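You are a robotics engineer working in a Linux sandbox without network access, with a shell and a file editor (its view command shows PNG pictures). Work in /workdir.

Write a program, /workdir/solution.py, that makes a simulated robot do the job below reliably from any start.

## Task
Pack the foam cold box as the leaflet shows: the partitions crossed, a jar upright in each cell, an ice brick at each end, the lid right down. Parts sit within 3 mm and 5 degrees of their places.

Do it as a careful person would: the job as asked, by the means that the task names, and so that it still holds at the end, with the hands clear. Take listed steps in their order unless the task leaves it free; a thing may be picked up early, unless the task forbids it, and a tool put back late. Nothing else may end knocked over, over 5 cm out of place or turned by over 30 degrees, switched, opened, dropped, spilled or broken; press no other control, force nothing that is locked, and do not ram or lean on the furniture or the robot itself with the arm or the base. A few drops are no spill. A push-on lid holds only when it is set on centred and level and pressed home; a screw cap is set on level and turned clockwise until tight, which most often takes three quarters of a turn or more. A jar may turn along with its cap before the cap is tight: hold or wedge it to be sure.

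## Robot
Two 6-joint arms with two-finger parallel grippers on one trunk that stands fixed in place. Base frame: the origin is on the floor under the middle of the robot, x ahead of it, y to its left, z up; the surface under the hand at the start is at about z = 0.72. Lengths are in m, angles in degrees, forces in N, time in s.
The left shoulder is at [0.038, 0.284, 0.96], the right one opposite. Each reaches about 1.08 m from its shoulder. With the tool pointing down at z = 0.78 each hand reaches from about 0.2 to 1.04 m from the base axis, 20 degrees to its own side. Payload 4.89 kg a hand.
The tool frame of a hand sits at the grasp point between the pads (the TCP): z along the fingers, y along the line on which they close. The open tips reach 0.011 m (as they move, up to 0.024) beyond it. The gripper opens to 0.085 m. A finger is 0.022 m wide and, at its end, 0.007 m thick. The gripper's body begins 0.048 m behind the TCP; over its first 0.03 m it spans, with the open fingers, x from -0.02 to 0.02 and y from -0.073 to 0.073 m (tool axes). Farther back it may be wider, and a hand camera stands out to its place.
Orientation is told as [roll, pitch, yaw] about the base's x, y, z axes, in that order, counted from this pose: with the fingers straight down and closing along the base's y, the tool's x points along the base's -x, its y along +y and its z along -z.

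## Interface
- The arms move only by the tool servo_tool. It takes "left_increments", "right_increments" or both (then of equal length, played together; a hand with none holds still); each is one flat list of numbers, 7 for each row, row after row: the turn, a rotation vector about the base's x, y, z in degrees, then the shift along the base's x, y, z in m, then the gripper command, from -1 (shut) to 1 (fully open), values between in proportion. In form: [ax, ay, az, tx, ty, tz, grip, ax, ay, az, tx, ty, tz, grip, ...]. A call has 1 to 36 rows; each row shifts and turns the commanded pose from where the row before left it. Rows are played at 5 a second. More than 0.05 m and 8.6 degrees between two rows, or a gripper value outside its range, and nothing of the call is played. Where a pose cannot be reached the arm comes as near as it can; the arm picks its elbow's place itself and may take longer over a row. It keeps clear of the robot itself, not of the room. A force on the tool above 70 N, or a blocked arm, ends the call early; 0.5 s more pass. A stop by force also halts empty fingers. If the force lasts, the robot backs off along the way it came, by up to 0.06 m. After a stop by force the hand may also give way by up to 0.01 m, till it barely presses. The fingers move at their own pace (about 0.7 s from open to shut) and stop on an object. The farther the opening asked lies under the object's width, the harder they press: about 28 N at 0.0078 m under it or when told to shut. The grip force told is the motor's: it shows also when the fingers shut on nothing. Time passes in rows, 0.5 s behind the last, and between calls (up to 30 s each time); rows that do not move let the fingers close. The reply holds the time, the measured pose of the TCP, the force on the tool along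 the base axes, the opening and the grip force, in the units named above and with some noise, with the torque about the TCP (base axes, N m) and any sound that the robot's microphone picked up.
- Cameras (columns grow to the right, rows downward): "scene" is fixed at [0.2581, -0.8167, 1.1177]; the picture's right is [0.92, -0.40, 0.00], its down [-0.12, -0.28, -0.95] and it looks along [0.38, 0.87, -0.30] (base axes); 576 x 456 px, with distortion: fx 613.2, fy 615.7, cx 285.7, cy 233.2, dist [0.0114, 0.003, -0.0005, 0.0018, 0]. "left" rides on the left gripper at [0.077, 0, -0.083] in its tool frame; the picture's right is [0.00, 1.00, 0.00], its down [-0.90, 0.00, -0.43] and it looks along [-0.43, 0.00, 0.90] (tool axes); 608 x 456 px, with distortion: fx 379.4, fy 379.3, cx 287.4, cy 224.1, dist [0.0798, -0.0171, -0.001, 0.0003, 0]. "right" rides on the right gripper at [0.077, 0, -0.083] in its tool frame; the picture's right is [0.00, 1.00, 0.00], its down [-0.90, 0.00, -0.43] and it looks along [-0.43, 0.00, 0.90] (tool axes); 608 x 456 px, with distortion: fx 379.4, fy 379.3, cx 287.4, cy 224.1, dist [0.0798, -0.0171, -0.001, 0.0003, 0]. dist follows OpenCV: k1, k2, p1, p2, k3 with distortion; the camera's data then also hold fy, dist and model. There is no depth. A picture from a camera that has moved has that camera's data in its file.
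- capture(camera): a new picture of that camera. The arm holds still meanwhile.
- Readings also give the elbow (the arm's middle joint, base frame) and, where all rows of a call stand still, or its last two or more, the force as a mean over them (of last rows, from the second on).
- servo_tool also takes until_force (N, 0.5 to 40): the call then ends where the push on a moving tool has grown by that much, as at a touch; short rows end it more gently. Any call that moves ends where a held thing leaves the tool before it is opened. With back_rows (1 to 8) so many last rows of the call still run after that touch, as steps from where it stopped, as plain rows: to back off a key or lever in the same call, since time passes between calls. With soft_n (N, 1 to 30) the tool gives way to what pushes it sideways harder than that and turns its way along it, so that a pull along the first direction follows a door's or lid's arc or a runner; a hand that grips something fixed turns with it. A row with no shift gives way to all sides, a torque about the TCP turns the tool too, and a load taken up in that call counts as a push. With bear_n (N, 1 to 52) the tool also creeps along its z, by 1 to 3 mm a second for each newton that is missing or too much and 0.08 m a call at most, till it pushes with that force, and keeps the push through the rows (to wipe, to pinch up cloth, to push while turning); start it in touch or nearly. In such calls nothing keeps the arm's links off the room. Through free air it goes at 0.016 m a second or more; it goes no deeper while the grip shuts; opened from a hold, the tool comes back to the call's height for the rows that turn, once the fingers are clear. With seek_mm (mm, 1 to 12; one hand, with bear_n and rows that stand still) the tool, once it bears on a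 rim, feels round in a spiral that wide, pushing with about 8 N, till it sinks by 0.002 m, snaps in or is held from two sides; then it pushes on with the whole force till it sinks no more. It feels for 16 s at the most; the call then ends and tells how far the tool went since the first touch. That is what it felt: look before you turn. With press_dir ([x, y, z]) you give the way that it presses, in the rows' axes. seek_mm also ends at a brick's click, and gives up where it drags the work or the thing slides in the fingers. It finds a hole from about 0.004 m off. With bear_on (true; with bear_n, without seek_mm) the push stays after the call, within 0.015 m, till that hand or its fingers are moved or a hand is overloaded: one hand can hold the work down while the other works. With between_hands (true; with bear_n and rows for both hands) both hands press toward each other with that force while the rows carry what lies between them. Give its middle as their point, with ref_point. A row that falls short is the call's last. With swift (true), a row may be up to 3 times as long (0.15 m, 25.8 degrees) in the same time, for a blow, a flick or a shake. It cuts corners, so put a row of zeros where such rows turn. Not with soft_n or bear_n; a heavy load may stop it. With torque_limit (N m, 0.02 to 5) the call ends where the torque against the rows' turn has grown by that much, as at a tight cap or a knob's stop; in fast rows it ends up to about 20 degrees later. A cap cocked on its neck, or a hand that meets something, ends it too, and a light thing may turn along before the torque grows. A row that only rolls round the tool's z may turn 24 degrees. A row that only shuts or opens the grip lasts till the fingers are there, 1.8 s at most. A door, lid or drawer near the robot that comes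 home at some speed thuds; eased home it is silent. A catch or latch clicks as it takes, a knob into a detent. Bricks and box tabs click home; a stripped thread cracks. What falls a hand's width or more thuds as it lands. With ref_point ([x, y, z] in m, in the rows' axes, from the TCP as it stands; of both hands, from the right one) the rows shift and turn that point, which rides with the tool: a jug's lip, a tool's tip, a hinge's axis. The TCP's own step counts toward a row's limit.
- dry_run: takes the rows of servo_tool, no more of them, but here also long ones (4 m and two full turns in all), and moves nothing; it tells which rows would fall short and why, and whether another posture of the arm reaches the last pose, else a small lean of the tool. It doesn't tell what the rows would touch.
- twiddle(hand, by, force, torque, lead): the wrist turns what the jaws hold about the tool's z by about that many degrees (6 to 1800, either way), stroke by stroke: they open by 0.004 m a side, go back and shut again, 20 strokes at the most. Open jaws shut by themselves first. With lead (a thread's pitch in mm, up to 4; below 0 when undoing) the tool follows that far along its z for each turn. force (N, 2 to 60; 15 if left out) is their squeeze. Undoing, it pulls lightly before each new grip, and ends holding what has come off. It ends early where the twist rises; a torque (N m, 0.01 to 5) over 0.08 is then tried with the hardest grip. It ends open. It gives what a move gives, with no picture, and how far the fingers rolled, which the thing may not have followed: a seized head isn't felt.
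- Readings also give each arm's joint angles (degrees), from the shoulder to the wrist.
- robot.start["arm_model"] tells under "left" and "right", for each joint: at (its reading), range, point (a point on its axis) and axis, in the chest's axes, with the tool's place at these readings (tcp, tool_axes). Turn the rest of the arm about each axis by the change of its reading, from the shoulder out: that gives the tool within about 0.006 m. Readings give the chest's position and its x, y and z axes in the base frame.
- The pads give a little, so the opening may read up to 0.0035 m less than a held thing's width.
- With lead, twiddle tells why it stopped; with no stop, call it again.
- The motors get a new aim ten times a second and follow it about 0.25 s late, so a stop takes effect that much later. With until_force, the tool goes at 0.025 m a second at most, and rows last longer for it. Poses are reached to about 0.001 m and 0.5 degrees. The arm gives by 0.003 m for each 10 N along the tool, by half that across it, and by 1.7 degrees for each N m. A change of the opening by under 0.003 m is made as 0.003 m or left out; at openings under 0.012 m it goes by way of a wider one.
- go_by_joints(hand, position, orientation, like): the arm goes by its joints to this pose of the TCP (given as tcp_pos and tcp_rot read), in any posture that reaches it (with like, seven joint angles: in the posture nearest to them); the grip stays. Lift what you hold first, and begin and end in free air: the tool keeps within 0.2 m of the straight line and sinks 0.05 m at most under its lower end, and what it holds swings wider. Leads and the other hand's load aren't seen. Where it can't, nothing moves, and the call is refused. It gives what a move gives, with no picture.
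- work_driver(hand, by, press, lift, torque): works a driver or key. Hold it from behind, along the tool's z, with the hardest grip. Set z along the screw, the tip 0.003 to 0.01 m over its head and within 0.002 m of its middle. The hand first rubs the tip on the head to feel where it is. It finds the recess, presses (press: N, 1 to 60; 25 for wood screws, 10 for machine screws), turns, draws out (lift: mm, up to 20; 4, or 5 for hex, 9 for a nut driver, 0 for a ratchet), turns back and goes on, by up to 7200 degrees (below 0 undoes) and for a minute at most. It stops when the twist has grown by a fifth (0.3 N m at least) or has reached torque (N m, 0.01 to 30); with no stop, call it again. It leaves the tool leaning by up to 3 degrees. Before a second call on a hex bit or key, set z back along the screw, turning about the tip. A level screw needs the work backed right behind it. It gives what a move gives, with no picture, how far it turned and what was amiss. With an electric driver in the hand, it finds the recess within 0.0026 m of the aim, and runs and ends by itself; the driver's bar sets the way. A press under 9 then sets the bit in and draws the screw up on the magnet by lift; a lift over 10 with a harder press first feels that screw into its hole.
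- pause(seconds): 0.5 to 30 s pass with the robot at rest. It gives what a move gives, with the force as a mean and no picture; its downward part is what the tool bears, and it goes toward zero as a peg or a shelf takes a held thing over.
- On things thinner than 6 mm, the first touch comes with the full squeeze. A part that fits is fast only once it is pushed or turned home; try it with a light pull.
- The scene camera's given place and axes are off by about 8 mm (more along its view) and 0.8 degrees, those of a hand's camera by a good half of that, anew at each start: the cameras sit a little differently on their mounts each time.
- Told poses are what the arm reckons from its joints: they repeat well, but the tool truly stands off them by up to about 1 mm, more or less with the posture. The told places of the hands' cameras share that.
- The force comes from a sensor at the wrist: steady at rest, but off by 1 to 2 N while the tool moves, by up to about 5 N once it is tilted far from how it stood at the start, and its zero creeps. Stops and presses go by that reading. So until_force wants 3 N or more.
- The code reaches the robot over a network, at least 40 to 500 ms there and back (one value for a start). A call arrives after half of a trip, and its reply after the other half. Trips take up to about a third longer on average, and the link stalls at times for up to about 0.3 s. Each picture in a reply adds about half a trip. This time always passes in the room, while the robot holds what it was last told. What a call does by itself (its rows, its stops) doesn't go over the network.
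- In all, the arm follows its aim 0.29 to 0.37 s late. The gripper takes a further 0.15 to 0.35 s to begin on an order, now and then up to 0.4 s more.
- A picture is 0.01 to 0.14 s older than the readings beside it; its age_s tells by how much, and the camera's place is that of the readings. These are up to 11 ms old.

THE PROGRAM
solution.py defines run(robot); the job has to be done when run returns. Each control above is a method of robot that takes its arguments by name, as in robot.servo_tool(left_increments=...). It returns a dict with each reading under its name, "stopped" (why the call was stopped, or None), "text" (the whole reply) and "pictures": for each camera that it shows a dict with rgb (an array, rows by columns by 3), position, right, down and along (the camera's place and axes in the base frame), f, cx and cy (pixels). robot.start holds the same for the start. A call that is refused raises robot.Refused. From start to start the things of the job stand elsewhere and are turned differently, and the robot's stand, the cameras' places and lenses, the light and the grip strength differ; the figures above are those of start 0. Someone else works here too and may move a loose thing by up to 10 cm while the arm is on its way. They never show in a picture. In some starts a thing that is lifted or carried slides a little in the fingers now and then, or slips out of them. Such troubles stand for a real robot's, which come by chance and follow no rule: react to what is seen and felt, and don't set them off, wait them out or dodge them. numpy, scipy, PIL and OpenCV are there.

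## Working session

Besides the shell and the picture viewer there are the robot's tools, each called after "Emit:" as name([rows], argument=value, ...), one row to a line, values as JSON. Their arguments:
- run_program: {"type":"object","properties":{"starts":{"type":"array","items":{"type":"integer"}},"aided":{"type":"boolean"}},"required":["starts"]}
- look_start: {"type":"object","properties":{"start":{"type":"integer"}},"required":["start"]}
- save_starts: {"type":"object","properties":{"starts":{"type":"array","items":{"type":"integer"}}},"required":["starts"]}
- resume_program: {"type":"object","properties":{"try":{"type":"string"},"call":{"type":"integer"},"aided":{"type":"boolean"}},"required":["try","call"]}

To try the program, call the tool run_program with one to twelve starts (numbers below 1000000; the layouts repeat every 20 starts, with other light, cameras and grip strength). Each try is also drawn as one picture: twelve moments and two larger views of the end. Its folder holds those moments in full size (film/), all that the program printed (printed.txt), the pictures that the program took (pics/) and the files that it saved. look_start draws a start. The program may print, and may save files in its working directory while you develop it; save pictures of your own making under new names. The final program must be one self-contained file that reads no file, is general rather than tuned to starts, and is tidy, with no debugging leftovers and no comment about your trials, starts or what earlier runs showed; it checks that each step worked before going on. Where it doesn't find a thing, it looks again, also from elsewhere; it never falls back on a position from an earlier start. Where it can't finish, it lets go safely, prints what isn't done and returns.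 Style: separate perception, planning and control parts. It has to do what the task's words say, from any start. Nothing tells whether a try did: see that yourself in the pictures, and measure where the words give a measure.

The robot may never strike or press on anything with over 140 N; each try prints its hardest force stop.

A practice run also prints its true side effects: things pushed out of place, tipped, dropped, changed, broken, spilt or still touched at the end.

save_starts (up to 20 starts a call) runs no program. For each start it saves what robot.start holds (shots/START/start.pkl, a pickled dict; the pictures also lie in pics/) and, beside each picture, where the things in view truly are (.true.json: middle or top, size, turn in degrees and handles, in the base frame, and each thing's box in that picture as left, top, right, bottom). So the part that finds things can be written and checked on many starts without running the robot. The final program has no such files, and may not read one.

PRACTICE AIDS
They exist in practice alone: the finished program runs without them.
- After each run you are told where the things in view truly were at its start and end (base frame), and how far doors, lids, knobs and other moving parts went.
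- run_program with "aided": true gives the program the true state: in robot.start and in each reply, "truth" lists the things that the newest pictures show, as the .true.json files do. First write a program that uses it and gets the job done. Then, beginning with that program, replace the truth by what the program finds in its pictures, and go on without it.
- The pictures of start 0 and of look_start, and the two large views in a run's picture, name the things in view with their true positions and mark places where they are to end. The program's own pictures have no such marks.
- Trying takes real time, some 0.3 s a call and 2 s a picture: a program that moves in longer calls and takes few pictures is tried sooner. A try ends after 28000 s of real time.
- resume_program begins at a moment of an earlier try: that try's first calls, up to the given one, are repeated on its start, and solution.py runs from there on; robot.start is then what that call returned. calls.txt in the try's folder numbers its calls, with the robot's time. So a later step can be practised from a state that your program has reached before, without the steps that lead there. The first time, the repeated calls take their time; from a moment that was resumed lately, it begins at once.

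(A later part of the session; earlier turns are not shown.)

```bash
cd /workdir && ls && wc -l src/*.py && cat build.sh exp.sh && cat src/d_plan.py
```

```text
ana1.py
ana2.py
build.sh
calls.py
collect.py
data.py
dev.py
devwrap.py
ex1.py
ex2.py
ex3.py
ex4.py
exp
exp.sh
fal.py
geo0.py
lib0.py
lib1.py
m1.py
m2.py
pics
runs
shots
show_truth.py
showlog.py
slides.py
solution.py
src
start0
sub.py
summ.py
t1.py
t10.py
t11.py
t12.py
t13.py
t14.py
t15.py
t16.py
t17.py
t18.py
t19.py
t2.py
t20.py
t21.py
t22.py
t23.py
t24.py
t25.py
t26.py
t27.py
t28.py
t29.py
t3.py
t30.py
t31.py
t32.py
t33.py
t34.py
t35.py
t36.py
t4.py
t5.py
t6.py
t7.py
t8.py
t9.py
tmp
view.py
   85 src/a_geometry.py
  154 src/b_shapes.py
  520 src/c_vision.py
  254 src/d_plan.py
  193 src/e_control.py
  581 src/f_job.py
 1787 total
#!/bin/bash
cd /workdir; cat src/[a-f]_*.py > solution.py; [ "$1" = dev ] && sed "s/^_DROPS = 0/_DROPS = ${2:-0}/; s/^_LIDS = 0/_LIDS = ${3:-0}/" devwrap.py >> solution.py; python3 -c "import solution"; wc -l solution.py
#!/bin/bash
cd /workdir; cat src/[a-f]_*.py exp/$1.py > solution.py; python3 -c "import solution"


# ============================================================================
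# Planning: where the parts go, how they are held and from where they are seen.
# ============================================================================

FLOOR = 0.014       # the box's floor above its foot
LID_SEAT = 0.062    # the lid's foot above the box's when it is right down
CARRY = TABLE + 0.104   # a carried part's foot clears everything on the table at this height
TRAVEL = TABLE + 0.16   # and so does an empty hand with its TCP at this one


@dataclass
class Handling:
    height: float           # of the TCP above the part's foot
    approach: float         # opening on the way down
    widths: tuple           # least and greatest opening read while it is held
    release: float          # opening to let go
    distance: float         # from which it is measured
    look_turn: float = 0.0  # the hand's yaw for that, from the part's
    along: float = 0.0      # of the TCP from the part's middle
    tolerance: float = 0.003    # how far from its place it may be seen to stand


# The long partition is held off its middle, so that the fingers pass the short one.
HANDLING = {
    SHORT_CARD: Handling(0.049, 0.016, (0.001, 0.005), release=0.018, distance=0.22, look_turn=90),
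    LONG_CARD: Handling(0.049, 0.016, (0.001, 0.005), release=0.018, distance=0.22, look_turn=90, along=-0.02),
    JAR: Handling(0.075, 0.066, (0.044, 0.049), release=0.056, distance=0.2, tolerance=0.002),
    BRICK: Handling(0.069, 0.046, (0.024, 0.028), release=0.036, distance=0.22, tolerance=0.0023),
    LID: Handling(0.069, 0.04, (0.012, 0.028), release=0.04, distance=0.32, look_turn=90),
}
PARTITIONS = (SHORT_CARD, LONG_CARD)


@dataclass(eq=False)
class Place:
    shape: Shape
    pose: np.ndarray    # in the box's frame


CONTENTS = [Place(SHORT_CARD, upright(0, 0, FLOOR, -90)), Place(LONG_CARD, upright(0, 0, FLOOR)),
            *[Place(JAR, upright(x, y, FLOOR, -90)) for y in (-0.0308, 0.0308) for x in (0.0348, -0.0348)],
            *[Place(BRICK, upright(x, 0, FLOOR, -90)) for x in (0.0905, -0.0905)]]
LID_PLACE = Place(LID, upright(z=LID_SEAT))
# A firm grip squashes the lid out of shape, so the fingers ease as it comes down, till they only keep it centred.
# For each stage: the opening, the height above its seat that it goes down to, and the push that ends it sooner.
LID_DESCENT = [(0.02, 0.009, 4), (0.025, -0.012, 8)]

# Spots that together show one half of the table, for y on that side.
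SWEEP = [(0.64, 0.3), (0.8, 0.3), (0.7, 0.02), (0.48, 0.3), (0.52, 0.02), (0.7, 0.54), (0.86, 0.06)]
# Distance, yaw and lean of views of the box.
OVERHEAD_VIEW = (0.29, 0, 0)
CALIBRATION_VIEWS = [(0.31, 70, 0), (0.31, -70, 0), (0.24, 0, 0), (0.26, -20, 20)]
INSPECTION_VIEWS = [(0.26, 35, 20), (0.26, -35, 20)]
FALLEN_VIEWS = [(0.27, 65, 12), (0.27, 0, -44), (0.27, -65, 12)]


def pointing(position, yaw=0.0, lean=0.0):
    """A tool pose with the fingers down, leaning away from the camera's side by `lean`."""
    return frame(position, Rotation.from_euler("yz", [-lean, yaw], degrees=True).as_matrix() @ DOWN)


def viewpoint(target, distance, yaw=0.0, lean=0.0):
    """The tool pose that shows `target` in the part of the picture that the fingers leave free."""
    sight = CAMERA_PLACE + distance * np.array([-np.sin(np.radians(18)), 0, np.cos(np.radians(18))])
    tool = pointing((0, 0, 0), yaw, lean)
    tool[:3, 3] = target - tool[:3, :3] @ sight
    return tool


def box_viewpoint(box, distance, yaw, lean):
    return viewpoint(top_of(BOX, box), distance, wrap(yaw_of(box) - 90) + yaw, lean)


def at_height(pose, z):
    return upright(z=z - pose[2, 3]) @ pose


def facing(pose, yaw):
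    """The pose itself or its half turn, whichever has its yaw nearer to `yaw`."""
    return pose if abs(wrap(yaw_of(pose) - yaw, period=360)) <= 90 else pose @ upright(yaw=180)


def tool_on_part(shape, lean):
    handling = HANDLING[shape]
    return pointing((handling.along, 0, handling.height), 0, lean)


def inside(box, pose, margin=0.0):
    return bool(np.all(np.abs(relative(box, pose)[:2, 3]) - margin < (0.125, 0.08)))


def misplacement(shape, pose, target):
    """How far the worst point of a part is from where it belongs, seen from above."""
    if shape.round:
        return apart(pose, target)
    ends = np.outer((-1, 1), (shape.points[:, 0].max(), 0, 0))
    return np.linalg.norm((apply(facing(pose, yaw_of(target)), ends) - apply(target, ends))[:, :2], axis=1).max()


def consensus(shape, poses):
    """The mean of those sightings of a part that another one bears out; None if there are none."""
    agreed = [pose for pose in poses if sum(misplacement(shape, pose, other) < 0.003 for other in poses) > 1]
    if not agreed:
        return None
    return upright(*np.mean([pose[:3, 3] for pose in agreed], axis=0),
                   np.mean([wrap(yaw_of(pose), yaw_of(agreed[0])) for pose in agreed]))


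# ============================================================================
# Planning for a fallen part: how to take it, turn it and stand it up again.
# ============================================================================

MOST_SLANT = 36     # a part can be stood up by a tool that leans so much from its axis


@functools.cache
def gripper(width, opening):
    """The room that the hand takes up while it shuts from `opening` to `width`, in the tool's frame."""
    tip, inner, outer = tip_length(width), width / 2, opening / 2
    solids = [Solid(0.02, max(outer + 0.031, 0.062), -0.08, -0.048), Solid(0.045, 0, -0.2, -0.078),
              Solid(0.035, 0.025, -0.115, -0.062, x=0.068)]
    for half_x, thickness, back in ((0.011, 0.0075, 0), (0.011, 0.0135, 0.007), (0.02, 0.032, 0.039)):
        solids += [Solid(half_x, (outer + thickness - inner) / 2, -0.05, tip - back, y=side * (outer + thickness + inner) / 2)
                   for side in (-1, 1)]
    return Shape("gripper", [], solids, top=0, rest=0, sure=0)


def clearance(shape, pose, points):
    return distance_to(shape.solids, apply(np.linalg.inv(pose), points)).min()


@dataclass(eq=False)
class Grip:
    tool: np.ndarray    # in the part's frame
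    width: float
    opening: float
    flaw: float         # grows as the hold is shallower, tighter to enter and farther off the part's middle

    def slant(self):
        return 180 - tilt_of(self.tool)

    @property
    def room(self):
        return gripper(self.width, self.opening)


@functools.cache
def grips_on(shape):
    """The ways to hold a jar or a brick, from all sides."""
    if shape.round:
        pinches = [((0, 0, z), upright(yaw=yaw), 0.047 if z > 0.055 else 0.05)
                   for z in (0.007, 0.016, 0.028, 0.045, 0.063) for yaw in range(0, 360, 15)]
        pinches += [(shape.middle, nudge((0, 0, 0, roll, 0, 0)), shape.top) for roll in (-90, 90)]
    else:
        pinches = [((x, 0, z), upright(yaw=yaw), 0.026)
                   for x in (-0.049, -0.036, -0.018, 0, 0.018, 0.036, 0.049)
                   for z in (0.007, 0.02, 0.033, 0.046, 0.059) for yaw in (0, 180)]
        pinches += [((x, 0, 0.033), nudge((0, 0, 0, roll, 0, 0)), 0.066)
                    for x in (-0.049, -0.036, -0.023, 0.023, 0.036, 0.049) for roll in (-90, 90)]
    grips = []
    for (point, axes, width), angle, depth in itertools.product(pinches, range(0, 360, 15), (0.012, 0.005)):
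        tool = frame(point) @ axes @ nudge((0, 0, 0, 0, angle, 0)) @ upright(z=depth - tip_length(width))
        if apply(np.linalg.inv(tool), shape.points)[:, 2].min() > -0.04:
            flaw = np.linalg.norm(np.subtract(point, shape.middle)) / 0.05 + (depth < 0.01) + 3 * (width > 0.07)
            grips += [Grip(tool, width, min(width + gap, FULL_OPENING), flaw + tightness)
                      for gap, tightness in ((0.018, 0), (0.009, 0.8))]
    return grips


def unhindered(shape, pose, obstacles, tried):
    """A standing part's pose, turned if it is round, so that the usual grip passes its neighbours; None if it can't."""
    room = gripper(HANDLING[shape].widths[0], HANDLING[shape].approach)
    for yaw in (0, 90, 45, -45) if shape.round else (0,):
        tool = pose @ upright(yaw=yaw) @ tool_on_part(shape, 0)
        if clearance(room, tool, obstacles) > 0.002 and all(alike(tool, other) < 0.5 for other in tried):
            return pose @ upright(yaw=yaw)
    return None


def pickups(shape, pose, obstacles, tried, margin):
    """Grips that get at a part lying at `pose`, the best first; those like the `tried` tool poses come late."""
    def cost(grip):
        tool = pose @ grip.tool
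        likeness = sum(alike(tool, other) for other in tried)
        handovers = np.digitize(grip.slant, (MOST_SLANT, 125))
        return grip.flaw + ((180 - tilt_of(tool)) / 18) ** 2 + (twist_of(tool) / 180) ** 2 + 2 * handovers + 3 * likeness

    obstacles = obstacles[np.linalg.norm(obstacles - pose[:3, 3], axis=1) < 0.22]
    obstacles = np.vstack([obstacles, (0, 0, 0)])
    for grip in sorted((grip for grip in grips_on(shape) if tilt_of(pose @ grip.tool) > 138), key=cost):
        tool = pose @ grip.tool
        if (abs(twist_of(tool)) < 176 and apply(tool, grip.room.skin(0.004)[0])[:, 2].min() > TABLE + 0.007
                and clearance(grip.room, tool, obstacles) > margin):
            yield grip


def way_out(shape, pose, obstacles):
    """The level direction that leads a part away from what it lies against; None if it lies free."""
    local = apply(np.linalg.inv(pose), obstacles)
    near = local[distance_to(shape.solids, local) < 0.02]
    if not len(near):
        return None
    slope = [np.mean(distance_to(shape.solids, near - 0.001 * axis) - distance_to(shape.solids, near + 0.001 * axis))
             for axis in pose[:2, :3]]
    return np.append(slope, 0) / (np.linalg.norm(slope) + 1e-12)


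@functools.cache
def handovers(shape, held, outward):
    """Grips that the hands take in turn till one can stand the part up, each with the part's turn for passing it.

    The two tools then lean toward each other, each from its own side. None if there is no such way.
    """
    if held.slant < MOST_SLANT:
        return []
    giver = apply(held.tool, held.room.skin(0.005)[0])
    grips = [grip for grip in grips_on(shape) if grip.slant < held.slant - 25 and not MOST_SLANT < grip.slant < 70
             and -0.55 < grip.tool[:3, 2] @ held.tool[:3, 2] < 0.3]
    options = []
    for grip in sorted(grips, key=lambda grip: grip.flaw + grip.slant / 12)[:300]:
        half = np.arccos(grip.tool[:3, 2] @ held.tool[:3, 2]) / 2
        wanted = [(0, side * outward * np.sin(half), -np.cos(half)) for side in (-1, 1)]
        turn = frame(rotation=Rotation.align_vectors(wanted, [held.tool[:3, 2], grip.tool[:3, 2]])[0].as_matrix())
        twists = np.abs([twist_of(turn @ held.tool), twist_of(turn @ grip.tool)])
        room = min(clearance(grip.room, grip.tool, giver), 0.014) if twists.max() < 125 else 0
        if room > 0.005:
            options.append((grip.flaw + grip.slant / 12 + twists[1] / 180 - room / 0.005, grip, turn))
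    for _, grip, turn in sorted(options, key=lambda option: option[0])[:6]:
        rest = handovers(shape, grip, -outward)
        if rest is not None:
            return [(grip, turn @ frame(-shape.middle)), *rest]
    return None


def resting_places(shape, grip, spots, obstacles):
    """Poses in which to set a part down on these spots, the best first: upright if the grip allows, else as it hangs."""
    def option(spot, turn):
        pose = upright(*spot[:2, 3]) @ turn @ frame(-shape.middle)
        pose = upright(z=spot[2, 3] - foot_of(shape, pose)) @ pose
        room = min(clearance(shape, pose, obstacles), clearance(grip.room, pose @ grip.tool, obstacles), 0.02)
        return (twist_of(pose @ grip.tool) / 120) ** 2 - room / 0.003 if room > 0.003 else np.inf, pose

    options = []
    for rank, spot in enumerate(spots):
        if grip.slant < MOST_SLANT:
            turns = [upright(yaw=yaw_of(spot) + yaw) for yaw in range(0, 360, 30 if shape.round else 180)]
        else:
            turns = [frame(rotation=pointing((0, 0, 0), yaw)[:3, :3] @ grip.tool[:3, :3].T) for yaw in (-90, 90)]
        cost, pose = min((option(spot, turn) for turn in turns), key=lambda option: option[0])
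        options.append((cost + rank / 8, pose))
    return [pose for cost, pose in sorted(options, key=lambda option: option[0]) if cost < np.inf]
```

```bash
cd /workdir && cat src/e_control.py
```

```text
# ============================================================================
# Control: one arm with its gripper and camera.
# ============================================================================

class Setback(Exception):
    """A step went wrong in a way that another attempt may mend."""


@dataclass
class Load:
    shape: Shape
    pose: np.ndarray    # in the tool's frame
    origin: np.ndarray  # where it may be set down again
    release: float      # opening to let go


class Hand:
    def __init__(self, robot, side):
        self.robot, self.side = robot, side
        self.outward = 1 if side == "left" else -1
        self.read(robot.start)
        self.aim, self.opening = self.pose, FULL_OPENING
        self.mount, self.calibrated = np.eye(4), False
        self.load = None
        self.parked = False

    def read(self, reply):
        turn = Rotation.from_euler("xyz", reply[self.side + "_tcp_rot"], degrees=True)
        self.pose = frame(reply[self.side + "_tcp_pos"], turn.as_matrix() @ DOWN)
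        self.width = reply[self.side + "_gripper_width"]
        self.grip_force = reply[self.side + "_gripper_force"]

    def step(self, start, goal):
        turn = Rotation.from_matrix(goal[:3, :3] @ start[:3, :3].T).as_rotvec(degrees=True)
        return np.append(turn, goal[:3, 3] - start[:3, 3])

    def increments(self, steps):
        command = 2 * self.opening / FULL_OPENING - 1
        return {self.side + "_increments": [float(value) for step in steps for value in (*step, command)]}

    def play(self, goal, shares, **options):
        """Goes toward `goal` in rows that take these shares of the way; tells why it was stopped, if it was."""
        step, self.parked = self.step(self.aim, goal), False
        for first in range(0, len(shares), 36):
            try:
                reply = self.robot.servo_tool(**self.increments(np.outer(shares[first:first + 36], step)), **options)
            except self.robot.Refused as refusal:
                raise Setback(f"the {self.side} arm refused a move") from refusal
            self.read(reply)
            if reply["stopped"]:
                if "row's line" in reply["stopped"] and step[3:].any():
                    share = (self.pose[:3, 3] - self.aim[:3, 3]) @ step[3:] / (step[3:] @ step[3:])
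                    self.aim = frame(self.aim[:3, 3] + share * step[3:], self.aim[:3, :3])
                else:
                    self.aim = self.pose
                return reply["stopped"]
        self.aim = goal
        return None

    def rest(self, rows=3):
        for _ in range(3):
            if not self.play(self.aim, np.zeros(rows)):
                break

    def set_opening(self, opening):
        if opening != self.opening:
            self.opening = opening
            self.rest()

    def holds(self, least, greatest=FULL_OPENING):
        if not (least < self.width < greatest and self.grip_force > 0.6):
            self.rest(6)
        return least < self.width < greatest and self.grip_force > 0.6

    def check_load(self):
        if self.load and not self.holds(min(HANDLING[self.load.shape].widths[0], 0.01)):
            name, self.load = self.load.shape.name, None
            raise Setback(f"the {name} slipped out of the fingers")

    def move(self, goal):
        """A straight, smooth move through free air, as near to `goal` as the arm gets."""
        for attempt in range(5):
            step = self.step(self.aim, goal)
            rows = int(np.ceil(1.5 * max(np.linalg.norm(step[3:]) / 0.04, np.linalg.norm(step[:3]) / 8.4, 0.1)))
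            times = np.linspace(0, 1, rows + 1)
            stopped = self.play(goal, np.append(np.diff(times ** 2 * (3 - 2 * times)), 0))
            self.check_load()
            if stopped and "left the tool" not in stopped:
                raise Setback(f"the {self.side} arm was {stopped}")
            if not stopped:
                miss = self.step(self.pose, goal)
                if np.linalg.norm(miss[3:]) < 0.0015 and np.linalg.norm(miss[:3]) < 1:
                    return
                self.aim = self.pose
                if attempt:
                    return

    def lower(self, goal, force, pace=0.005):
        """A slow move that ends at a touch; tells whether there was one."""
        for _ in range(5):
            rows = int(np.linalg.norm(self.step(self.aim, goal)[3:]) / pace) + 1
            stopped = self.play(goal, np.full(rows, 1 / rows), until_force=force)
            if not stopped or "left the tool" not in stopped:
                break
            self.check_load()
        return bool(stopped)

    def feel_toward(self, goal, force):
        """Moves the open fingers round a part; tells whether they got there."""
        return not self.lower(goal, force) or relative(self.pose, goal)[2, 3] < 0.005

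    def set_down(self, goal, force):
        """Lowers to a touch, and once more if the arm has strayed sideways on its way."""
        touched = self.lower(goal, force)
        stray = self.pose[:2, 3] - goal[:2, 3]
        if not touched or np.linalg.norm(stray) < 0.0006:
            return touched
        self.move(upright(*-stray, 0.005) @ self.aim)
        return self.lower(upright(*-stray) @ goal, force)

    def press(self, tool, force):
        """Presses with shut fingers near this pose; gives the height at which they then lightly touch."""
        self.move(upright(z=0.035) @ tool)
        self.set_opening(0)
        self.lower(upright(z=-0.035) @ tool, force, pace=0.0025)
        self.move(upright(z=0.025) @ tool)
        self.rest(8)
        if not self.lower(upright(z=-0.008) @ tool, 3.5):
            return -np.inf
        return apply(self.pose, [(side * 0.009, 0, tip_length(0)) for side in (-1, 1)])[:, 2].min()

    def rise(self):
        """Goes straight up till the fingers and their load are above everything."""
        short = TRAVEL - self.aim[2, 3]
        if self.load:
            short = CARRY - foot_of(self.load.shape, self.aim @ self.load.pose)
        if short > 0.002:
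            self.move(upright(z=short) @ self.aim)

    def travel(self, goal):
        self.rise()
        for pose in self.route(self.aim, goal):
            self.move(pose)

    @staticmethod
    def route(start, goal):
        """The poses to pass, so that the wrist does not turn the short way round into its stop."""
        if abs(twist_of(goal) - twist_of(start)) < 150:
            return [goal]
        return [pointing((start[:3, 3] + goal[:3, 3]) / 2, (twist_of(goal) + twist_of(start)) / 2), goal]

    @property
    def lean(self):
        return np.degrees(np.arcsin(-self.aim[2, 0]))

    def park(self):
        if not self.parked:
            self.travel(pointing((0.45, 0.42 * self.outward, TABLE + 0.33)))
            self.parked = True

    def reaches(self, goals):
        """Whether the arm gets to all of these poses with a little to spare."""
        shoulder = np.array([0.04, 0.4 * self.outward, 0])
        path = [self.aim]
        for goal in goals:
            away = (goal[:3, 3] - shoulder) * (1, 1, 0)
            path += self.route(path[-1], frame(0.012 * away / np.linalg.norm(away)) @ goal)
        steps = [self.step(start, goal) for start, goal in zip(path, path[1:])]
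        try:
            return "fall short" not in self.robot.dry_run(**self.increments(steps))["text"]
        except self.robot.Refused:
            return False

    def look(self):
        view = View(self.robot.capture(camera=self.side)["pictures"][self.side], self.mount)
        view.hide_fingers(self.pose, self.width)
        return view

    def hide_load(self, view):
        if self.load:
            points = apply(self.pose @ self.load.pose, self.load.shape.points)
            view.hide(np.vstack([points, points - (0, 0, 0.008)]))

    def look_from(self, tool):
        self.rise()
        if not self.load:
            self.opening = FULL_OPENING
        self.travel(tool)
        view = self.look()
        self.hide_load(view)
        return view
```

```bash
cd /workdir && cat src/f_job.py
```

```text
# ============================================================================
# The job.
# ============================================================================

STANDING = np.array([0.006, 0.006, 0.0015, 0.1, 0.1, 4.0])
TRACKING = np.array([0.002, 0.002, 0.0005, 0.1, 0.1, 1.0])


class Packer:
    def __init__(self, robot):
        self.hands = [Hand(robot, "left"), Hand(robot, "right")]
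        self.active = self.hands[0]
        self.box = None
        self.packed = {}    # place: pose in the box's frame
        self.undone = list(CONTENTS)
        self.seen = {shape: [] for shape in HANDLING}
        self.homes = {shape: [] for shape in HANDLING}  # where parts were taken from
        self.tried = []     # tool poses from which a part could not be taken
        self.lid_home = None    # where the lid lay when it was first taken
        self.sweep = [(hand, np.array([x, y * hand.outward, TABLE + 0.06])) for x, y in SWEEP for hand in self.hands]

    def other(self, hand):
        return self.hands[hand is self.hands[0]]

    def use(self, hand):
        self.other(hand).park()
        self.active = hand
        return hand

    def nearer_hand(self, pose):
        return self.hands[int(pose[1, 3] < self.box[1, 3])]

    # ---- The box

    def without_contents(self, view):
        view = view.without_parts()
        for place, pose in self.packed.items():
            if place.shape not in PARTITIONS:
                points = apply(pose, place.shape.points)
                points[:, 2] = np.maximum(points[:, 2], BOX.top)
                view.hide(apply(self.box, points), margin=2)
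        return view

    def box_guesses(self, hand):
        if self.box is not None:
            yield self.box
        for point in sorted((point for owner, point in self.sweep if owner is hand), key=lambda point: abs(point[1])):
            fits = detect(BOX, hand.look_from(viewpoint(point, 0.42)), point, 0.28, leeway=FREE, most=4)
            yield from (facing(on_table(fit.pose), 90) for fit in fits[:2] if fit.support > 0.4)

    def find_box(self, hand):
        """Measures the box from above, searching for it if need be; gives the view and the fit."""
        options = {} if hand.calibrated else dict(leeway=FREE, rises=np.arange(-0.016, 0.017, 0.004), wide=False)
        for guess in self.box_guesses(hand):
            for _ in range(3):
                view = hand.look_from(box_viewpoint(guess, *OVERHEAD_VIEW))
                fit = spot(BOX, view.without_parts(), guess, **options)
                if fit is None:
                    break
                settled, guess = misplacement(BOX, fit.pose, guess) < 0.02, on_table(fit.pose)
                if settled:
                    self.box = guess
                    return view, fit
        raise Setback("the box is not to be seen")

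    def calibrate(self, hand):
        """Finds how the hand's camera truly sits, from views of the box."""
        hand.mount = np.eye(4)
        views, fits = ([item] for item in self.find_box(hand))
        hand.mount, box, misfit = calibrate(views, fits)
        for station in CALIBRATION_VIEWS:
            view = hand.look_from(box_viewpoint(box, *station))
            fit = spot(BOX, view, box, FREE, rises=(-0.003, 0, 0.003), wide=False)
            if fit:
                views.append(view)
                fits.append(fit)
                hand.mount, box, misfit = calibrate(views, fits)
        if len(views) > 4 and misfit > 0.6:
            hand.mount, box, misfit = min((calibrate(views[:left_out] + views[left_out + 1:], fits[:left_out] + fits[left_out + 1:])
                                           for left_out in range(len(views))), key=lambda result: result[2])
        if len(views) < 4 or misfit > 1.2:
            raise Setback(f"the {hand.side} camera's views of the box disagree")
        self.box, hand.calibrated = box, True

    def track_box(self, hand, view):
        """Updates the box's pose from a near view, else from above; tells whether it still stands where it stood."""
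        before = self.box
        fit = spot(SHADED_BOX, self.without_contents(view), before, TRACKING, wide=False)
        if fit is None or misplacement(BOX, fit.pose, before) > 0.005:
            self.find_box(hand)
            return misplacement(BOX, self.box, before) < 0.002
        self.box = on_table(fit.pose)
        return True

    def look_into_box(self, hand):
        """Views from above and aslant, each with the box's pose as it shows there."""
        above, _ = self.find_box(hand)
        views = [(above, self.box)]
        for station in INSPECTION_VIEWS:
            view = hand.look_from(box_viewpoint(self.box, *station))
            fit = spot(BOX, view.without_parts(), self.box, TRACKING, wide=False)
            if fit:
                views.append((view, levelled(fit.pose)))
        if len(views) < 2:
            raise Setback("the box does not stay in its place")
        return views

    def inspect(self, views):
        """Notes what stands in the box, and which places are not yet right."""
        for place in reversed(CONTENTS):
            if place.shape in PARTITIONS and any(other.shape is JAR for other in self.packed):
                break
            fits = [(box, fit_packed(place.shape, view, box @ place.pose)) for view, box in views]
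            pose = consensus(place.shape, [relative(box, fit.pose) for box, fit in fits if fit])
            self.packed.pop(place, None)
            if pose is not None:
                self.packed[place] = pose
        self.undone = [place for place in CONTENTS if place not in self.packed
                       or misplacement(place.shape, self.packed[place], place.pose) > HANDLING[place.shape].tolerance]

    # ---- Finding and taking a part

    def loose(self, pose):
        return not inside(self.box, pose)

    def survey(self, hand, point):
        view = self.use(hand).look_from(viewpoint(point, 0.42))
        for shape, poses in self.seen.items():
            if any(place.shape is shape and place not in self.packed for place in CONTENTS + [LID_PLACE]):
                for fit in detect(shape, view, point, 0.28, leeway=STANDING):
                    if (self.loose(fit.pose) and convincing(shape, fit, view)
                            and all(apart(fit.pose, pose) > 0.03 for pose in poses)):
                        poses.append(at_height(levelled(fit.pose), shape.rest))
        return view

    def sightings(self, shape):
        """Where such a part may be: first as last seen, then from new looks all over the table."""
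        poses, stops = self.seen[shape], self.sweep
        if self.homes[shape]:
            stops = sorted(stops, key=lambda stop: np.linalg.norm(stop[1] - self.homes[shape][-1][:3, 3]))
        for stop in [None] + stops:
            if stop:
                view = self.survey(*stop)
                if not poses:
                    self.seek_fallen(shape, view, stop[1])
            poses.sort(key=lambda pose: pose[0, 3])
            while poses:
                yield poses.pop(0)

    def seek_fallen(self, shape, view, point):
        """Notes a lid that lies askew in this view, or stands up a jar or brick that lies there."""
        if shape is LID:
            pose = find_lid([view], upright(*point), 0.28)
            if pose is not None:
                self.note(LID, pose)
        elif shape in (JAR, BRICK) and self.homes[JAR]:
            pose = self.examine(shape, fit_fallen(shape, [view], self.scene(), upright(*point), 0.22, 0.28, loose=True))
            if pose is not None:
                self.stand_up(shape, pose)

    def forget(self, shape, pose):
        self.seen[shape][:] = [other for other in self.seen[shape] if apart(other, pose) > 0.03]

    def note(self, shape, pose):
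        self.forget(shape, pose)
        self.seen[shape].append(pose)

    def measure(self, hand, shape, guess):
        """A part's pose from close by, following it if it is not quite at `guess`; None if it isn't seen."""
        handling = HANDLING[shape]
        for _ in range(3):
            station = top_of(shape, guess), handling.distance, 0 if shape.round else wrap(yaw_of(guess) - handling.look_turn)
            if shape is LID:
                pose = find_lid([hand.look_from(viewpoint(*station, lean)) for lean in (0, -28)], guess, 0.16)
            else:
                fit = spot(shape, hand.look_from(viewpoint(*station, 10)), guess, STANDING, wanted=self.loose)
                pose = fit and levelled(fit.pose)
            if pose is None:
                return None
            if misplacement(shape, pose, guess) < 0.015:
                return upright(*pose[:3, 3]) if shape.round else facing(pose, 15)
            guess = pose
        return None

    def target(self, place, yaw):
        """A place's pose now, turned the way that suits a hand which comes with this yaw."""
        return facing(self.box @ place.pose, np.clip(yaw, -20, 20))

    def choose_lean(self, hand, place, pose):
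        target = self.target(place, yaw_of(pose))
        for lean in (0, 10, -10, 18, -18, 26, -26):
            tool = tool_on_part(place.shape, lean)
            if hand.reaches([at_height(pose, CARRY) @ tool, at_height(target, CARRY) @ tool, target @ tool]):
                return lean
        return None

    def grasp(self, hand, shape, pose, lean):
        """Goes down on a part, looking once more on the way, and shuts on it."""
        approach, tool = HANDLING[shape].approach, tool_on_part(shape, lean)
        hand.rise()
        hand.opening = approach
        hand.travel(pose @ upright(z=max(0.045, TRAVEL - (pose @ tool)[2, 3])) @ tool)
        hand.move(pose @ upright(z=0.045) @ tool)
        fit = refine(shape, pose, hand.look(), (0.0007, 0.002, 0.0007, 0.02, 0.02, 1.0), (5, 3, 2.5, 2.5))
        if fit.support < 0.45 or misplacement(shape, fit.pose, pose) > 0.005:
            raise Setback(f"the {shape.name} is no longer where it was")
        hand.move(fit.pose @ upright(z=0.04) @ tool)
        if not hand.feel_toward(fit.pose @ tool, 6):
            self.tried.append(fit.pose @ tool)
            raise Setback(f"the fingers met something on the way to the {shape.name}")
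        self.shut_on(hand, shape, fit.pose, tool)

    def shut_on(self, hand, shape, pose, tool, width=None):
        """Shuts on a part from the tool pose `tool` in its frame, across its usual width or the one given."""
        opening, handling = hand.opening, HANDLING[shape]
        widths, release = ((width - 0.005, width + 0.004), opening) if width else (handling.widths, handling.release)
        for _ in range(2):
            hand.set_opening(0)
            if hand.holds(*widths):
                held = np.linalg.inv(tool)
                held[[0, 2], 3] = relative(hand.pose, pose)[[0, 2], 3]
                hand.load = Load(shape, held, pose, release)
                return
            hand.set_opening(opening)
        raise Setback(f"the fingers did not get hold of the {shape.name}")

    def take(self, place):
        """Finds a part for this place and lifts it; gives the hand that has it."""
        shape = place.shape
        for guess in self.sightings(shape):
            hand = self.use(self.nearer_hand(guess))
            pose = self.measure(hand, shape, guess)
            if pose is not None and shape in (JAR, BRICK):
                self.forget(shape, pose)
                standing, pose = pose, unhindered(shape, pose, self.obstacles(), self.tried)
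                if pose is None:
                    self.stand_up(shape, standing)
            lean = None if pose is None else self.choose_lean(hand, place, pose)
            if lean is not None:
                self.note(shape, pose)
                self.grasp(hand, shape, pose, lean)
                self.homes[shape] = [home for home in self.homes[shape] if apart(home, pose) > 0.03] + [pose]
                hand.rise()
                self.forget(shape, pose)
                return hand
        raise Setback(f"no {shape.name} is to be seen within reach")

    # ---- Packing

    def let_go(self, hand):
        """Opens the fingers. A jar's cap may cling to a pad: a fresh grip lower down frees it."""
        load, hand.load = hand.load, None
        pose, gap = hand.pose @ load.pose, hand.pose[:3, 1] * (load.release - hand.width) / 2
        hand.set_opening(load.release)
        for _ in range(2):
            if load.shape is JAR and clings(JAR, hand.look(), pose, gap):
                hand.lower(upright(z=-0.002) @ hand.aim, 8)
                hand.set_opening(0)
                hand.set_opening(load.release)
            else:
                break

    def put_back(self, hand):
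        """Sets the load down at its origin, or on a free spot if something is in the way there."""
        load, shape = hand.load, hand.load.shape
        others = (pose for pose in self.resting_poses(hand) if apart(pose, load.origin) > 0.03) if shape in (JAR, BRICK) else ()
        for pose in itertools.islice(itertools.chain([load.origin], others), 4):
            tool, foot = pose @ np.linalg.inv(load.pose), foot_of(shape, pose)
            hand.travel(upright(z=CARRY - foot) @ tool)
            hand.lower(upright(z=-0.002 if shape in PARTITIONS else TABLE - 0.006 - foot) @ tool, 5)
            if foot_of(shape, hand.pose @ load.pose) < foot + 0.025:
                break
        self.let_go(hand)
        if shape is LID or tilt_of(pose) < 1:
            self.note(shape, pose)

    def push_home(self, hand, shape, pose, lean, forces):
        """Presses on a part that should stand at `pose`; tells whether it is then felt to be right down."""
        summit = shape.points[:, 2].max()
        tool = pose @ pointing((HANDLING[shape].along, 0, summit), 0, lean) @ upright(z=-tip_length(0))
        return any(abs(hand.press(tool, force) - pose[2, 3] - summit) < 0.002 for force in forces)

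    def insert(self, hand, place):
        load, shape = hand.load, place.shape
        taken_at = yaw_of(load.origin)

        def tool_for(height, shift=(0, 0)):
            target = self.target(place, taken_at) @ upright(*shift)
            return at_height(target, height) @ np.linalg.inv(load.pose)

        for shift in [(0, 0), (0, 0), (0.0015, 0), (-0.0015, 0), (0, 0.0015), (0, -0.0015)]:
            hand.travel(tool_for(CARRY))
            view = hand.look()
            if shape not in PARTITIONS:
                fit = fit_held(shape, view, hand.pose @ load.pose)
                if fit.support < 0.55:
                    raise Setback(f"the {shape.name} sits badly in the fingers")
                load.pose = relative(hand.pose, fit.pose)
            hand.hide_load(view)
            if not self.track_box(hand, view):
                continue
            hand.move(tool_for(CARRY - 0.004, shift))
            descend = hand.lower if shape in PARTITIONS else hand.set_down
            touched = descend(tool_for(TABLE + FLOOR - 0.006, shift), 6)
            excess = (hand.pose @ load.pose)[2, 3] - TABLE - FLOOR
            if touched and excess < 0.022:
                self.let_go(hand)
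                if shape in PARTITIONS and excess > 0.002:
                    if not self.push_home(hand, shape, self.target(place, taken_at), hand.lean, (8, 16)):
                        raise Setback(f"the {shape.name} is not right down")
                return
        raise Setback(f"the {shape.name} does not go in")

    def reseat(self, hand, place):
        """Shifts a part that stands in its cell, but not in the middle of it."""
        shape = place.shape
        target = self.target(place, 0)
        pose = facing(self.box @ self.packed[place], yaw_of(target))
        tool = tool_on_part(shape, self.choose_lean(hand, place, pose) or 0)
        hand.rise()
        hand.opening = HANDLING[shape].release
        hand.travel(at_height(pose @ tool, TRAVEL))
        if hand.lower(pose @ tool, 5):
            hand.move(upright(z=0.001) @ hand.aim)
        self.shut_on(hand, shape, pose, tool)
        tool = np.linalg.inv(hand.load.pose)
        hand.move(upright(z=0.004) @ pose @ tool)
        hand.move(upright(z=0.004) @ target @ tool)
        hand.set_down(upright(z=-0.005) @ target @ tool, 5)
        self.let_go(hand)

    # ---- A jar or brick that has fallen over

    def scene(self):
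        return [(BOX, self.box), *[(place.shape, self.box @ pose) for place, pose in self.packed.items()],
                *[(shape, pose) for shape, poses in self.seen.items() for pose in poses]]

    def obstacles(self):
        return cloud(self.scene(), 0.004)[0]

    def examine(self, shape, guess):
        """The pose of a part seen lying at about `guess`, from three sides; None if there is none."""
        for _ in range(2):
            if guess is None:
                break
            hand, centre = self.use(self.nearer_hand(guess)), apply(guess, shape.middle)
            views = [hand.look_from(viewpoint(centre, *station)) for station in FALLEN_VIEWS]
            guess = fit_fallen(shape, views, self.scene(), upright(*centre), 0.05, 0.05, self.loose(upright(*centre)))
            if guess is not None and np.linalg.norm(apply(guess, shape.middle) - centre) < 0.05:
                return sharpen(shape, guess, views)
        return None

    def choose_pickup(self, shape, pose):
        """A hand and its grip: if possible one from which the part can be stood up, else any that shifts it."""
        near = self.nearer_hand(pose)
        for margin in (0.001, -0.002):
            grips = list(itertools.islice(pickups(shape, pose, self.obstacles(), self.tried, margin), 80))
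            for hand, choosy in ((near, True), (self.other(near), True), (near, False)):
                usable = (grip for grip in grips if not choosy or handovers(shape, grip, hand.outward) is not None)
                for grip in itertools.islice(usable, 8):
                    if self.use(hand).reaches([upright(z=0.12) @ pose @ grip.tool, pose @ grip.tool]):
                        return hand, grip
        return None, None

    def free_spots(self, shape):
        """Where there may be room for a part: where others were taken from, beside those and in front of the box."""
        def amid(*shapes):
            return np.mean([home[:3, 3] for kind in shapes for home in self.homes[kind]], axis=0)

        spots = list(self.homes[shape])
        if self.homes[JAR]:
            spots += [upright(*amid(JAR), yaw) for yaw in (0, 90)]
        front = min(home[0, 3] for homes in self.homes.values() for home in homes)
        spots += [upright(x, self.box[1, 3] + y, TABLE, 90) for x in (front, front - 0.03) for y in (-0.04, 0.04)]
        rack = upright(*amid(*PARTITIONS), yaw_of(self.homes[SHORT_CARD][0]))
        return spots + [rack @ upright(x, 0, 0, 90) for x in (-0.1, 0.1)]

    def resting_poses(self, hand):
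        """Where the hand can set its jar or brick down, the best first."""
        shape, grip = hand.load.shape, Grip(np.linalg.inv(hand.load.pose), hand.width, hand.load.release, 0)
        for pose in resting_places(shape, grip, self.free_spots(shape), self.obstacles()):
            if hand.reaches([upright(z=CARRY - TABLE) @ pose @ grip.tool, pose @ grip.tool]):
                yield pose

    def choose_resting_place(self, hand):
        pose = next(self.resting_poses(hand), None)
        if pose is None:
            raise Setback(f"there is no room for the {hand.load.shape.name}")
        hand.load.origin = pose

    def close_in(self, hand, shape, pose, grip, standoff):
        """Comes at a part along the fingers and shuts on it; backs off if that fails."""
        tool = pose @ grip.tool
        hand.opening = grip.opening
        hand.travel(tool @ upright(z=-standoff))
        try:
            if not hand.feel_toward(tool, 5):
                raise Setback(f"the fingers met something on the way to the fallen {shape.name}")
            self.shut_on(hand, shape, pose, grip.tool, grip.width)
        except Setback:
            self.tried.append(tool)
            hand.move(tool @ upright(z=-standoff))
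            raise

    def hand_over(self, giver, grip, turn):
        """Has the other hand take the part by this grip, above where it is to stand; gives that hand."""
        taker, load = self.other(giver), giver.load
        giver.move(at_height(giver.aim, max(giver.aim[2, 3], TABLE + 0.18)))
        for share in (0, 0.5, 1):
            pose = upright(*(1 - share) * load.origin[:2, 3] + (share * 0.58, 0), TABLE + 0.18) @ turn
            if giver.reaches([pose @ np.linalg.inv(load.pose)]):
                giver.travel(pose @ np.linalg.inv(load.pose))
                if taker.reaches([pose @ grip.tool]):
                    break
        else:
            raise Setback(f"the hands cannot pass the {load.shape.name}")
        self.close_in(taker, load.shape, pose, grip, 0.07)
        giver.load = None
        giver.set_opening(load.release)
        giver.move(giver.aim @ upright(z=-0.08))
        self.choose_resting_place(self.use(taker))
        return taker

    def drag(self, shape, pose):
        """Draws a part away from what it lies against with the finger tips; gives where it should then be."""
        hand, points = self.use(self.nearer_hand(pose)), apply(pose, shape.skin(0.004)[0])
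        top = points[points[:, 2] > points[:, 2].max() - 0.004].mean(axis=0)
        away = way_out(shape, pose, self.obstacles())
        if away is None:
            return None
        tool = pointing(top + (0, 0, tip_length(0)), wrap(np.degrees(np.arctan2(away[1], away[0]))))
        if not hand.reaches([at_height(tool, TRAVEL), tool]):
            return None
        hand.rise()
        hand.opening = 0
        hand.travel(at_height(tool, TRAVEL))
        hand.lower(upright(z=-0.012) @ tool, 4)
        hand.lower(frame(0.028 * away) @ hand.aim, 15)
        hand.rise()
        return frame(0.028 * away) @ pose

    def stand_up(self, shape, pose):
        """Picks up a part that lies at `pose` and stands it on a free spot; tells whether it could be got at."""
        hand, grip = self.choose_pickup(shape, pose)
        if hand is None and self.loose(pose @ frame(shape.middle)):
            pose = self.examine(shape, self.drag(shape, pose))
            hand, grip = (None, None) if pose is None else self.choose_pickup(shape, pose)
        if hand is None:
            return False
        tool = pose @ grip.tool
        self.close_in(hand, shape, pose, grip, max(0.05, (tool[2, 3] - TRAVEL) / tool[2, 2]))
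        hand.rise()
        self.choose_resting_place(hand)
        for passing in handovers(shape, grip, hand.outward) or []:
            hand = self.hand_over(hand, *passing)
        self.put_back(hand)
        return True

    def empty_out(self, views):
        """Takes out a jar or brick that has fallen into the box or against it; tells whether there was one."""
        for shape in (BRICK, JAR):
            if self.homes[shape] and any(place.shape is shape and place not in self.packed for place in CONTENTS):
                guess = fit_fallen(shape, views, self.scene(), self.box, 0.13, 0.085, loose=False)
                near = guess is not None and inside(self.box, guess @ frame(shape.middle), 0.02)
                pose = self.examine(shape, guess) if near else None
                if pose is not None:
                    if not self.stand_up(shape, pose):
                        raise Setback(f"the fallen {shape.name} cannot be got at")
                    return True
        return False

    # ---- The lid

    def box_unmoved(self, hand):
        """Has the free hand look at the box under the hovering lid."""
        watcher = self.other(hand)
        view = watcher.look_from(viewpoint(top_of(BOX, self.box), 0.42, wrap(yaw_of(self.box), 90 * hand.outward), 35))
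        view.hide(apply(hand.pose @ hand.load.pose, LID.points))
        fit = refine(BOX, self.box, self.without_contents(view), TRACKING, (5, 3, 2.5, 2.5))
        return fit.weakest > 0.4 and misplacement(BOX, fit.pose, self.box) < 0.005

    def close_box(self):
        """Sets the lid on and presses it home."""
        if self.active is not self.hands[0]:
            self.find_box(self.use(self.hands[0]))
        hand = self.take(LID_PLACE)
        origin = hand.load.origin
        if self.lid_home is None:
            self.lid_home = origin
        tool = np.linalg.inv(hand.load.pose)
        beside = upright(min(origin[0, 3], self.box[0, 3]), origin[1, 3], CARRY, yaw_of(origin))
        for _ in range(3):
            hand.travel(beside @ tool)
            target = self.target(LID_PLACE, yaw_of(origin))
            hand.travel(at_height(target, CARRY + 0.04) @ tool)
            if self.box_unmoved(hand):
                break
            hand.travel(beside @ tool)
            self.find_box(self.other(hand))
            self.other(hand).park()
        else:
            raise Setback("the box does not stay in its place")
        hand.move(at_height(target, CARRY) @ tool)
        hand.load = None
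        for opening, height, force in LID_DESCENT:
            hand.set_opening(opening)
            hand.lower(upright(z=height) @ target @ tool, force, pace=0.0025)
        hand.set_opening(HANDLING[LID].release)
        if not self.push_home(hand, LID, target, hand.lean, (25, 40)):
            raise Setback("the lid is not right down")

    def clear_box(self):
        """Takes a lid that has come to lie on or against the box back to where it lay at first."""
        hand = self.nearer_hand(self.lid_home)
        poses = (self.measure(self.use(hand), LID, guess) for guess in self.sightings(LID))
        pose = next((pose for pose in poses if pose is not None), None)
        if pose is None:
            return
        self.seen[LID][:] = [pose]
        if apart(pose, self.lid_home) > 0.03 and clearance(LID, pose, cloud([(BOX, self.box)], 0.004)[0]) < 0.03:
            self.grasp(hand, LID, pose, self.choose_lean(hand, LID_PLACE, pose) or 0)
            self.seen[LID].clear()
            hand.load.origin = facing(self.lid_home, np.clip(yaw_of(pose), -20, 20))
            self.put_back(hand)

    # ---- The whole

    def step(self):
        """Looks at how things stand and does the next thing; tells whether that finished the job."""
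        for hand in reversed(self.hands):
            if not hand.calibrated:
                self.calibrate(self.use(hand))
        if self.lid_home is not None:
            self.clear_box()
        views = self.look_into_box(self.use(self.active))
        self.inspect(views)
        if self.empty_out([view for view, _ in views]):
            return False
        if not self.undone:
            self.close_box()
            return True
        place = self.undone[0]
        if place in self.packed:
            self.reseat(self.active, place)
        else:
            self.insert(self.take(place), place)
        return False

    def make_safe(self, withdraw):
        """Sets down whatever is held and withdraws the hands."""
        for hand in self.hands:
            for _ in range(3):
                try:
                    if hand.load:
                        self.use(hand)
                        self.put_back(hand)
                    withdraw(hand)
                    break
                except Setback as setback:
                    print(f"Setback: {setback}.")

    def run(self):
        setbacks, done = Counter(), False
        for _ in range(40):
            try:
                done = self.step()
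            except Setback as setback:
                print(f"Setback: {setback}.")
                setbacks[str(setback)] += 1
                self.make_safe(Hand.rise)
            if done or any(count > (1 if "to be seen" in text else 6) for text, count in setbacks.items()):
                break
        self.make_safe(Hand.park)
        missing = ", ".join(place.shape.name for place in self.undone + [LID_PLACE])
        print("Done: the box is packed and the lid is right down." if done else f"Not in place: {missing}.")


def run(robot):
    Packer(robot).run()
```

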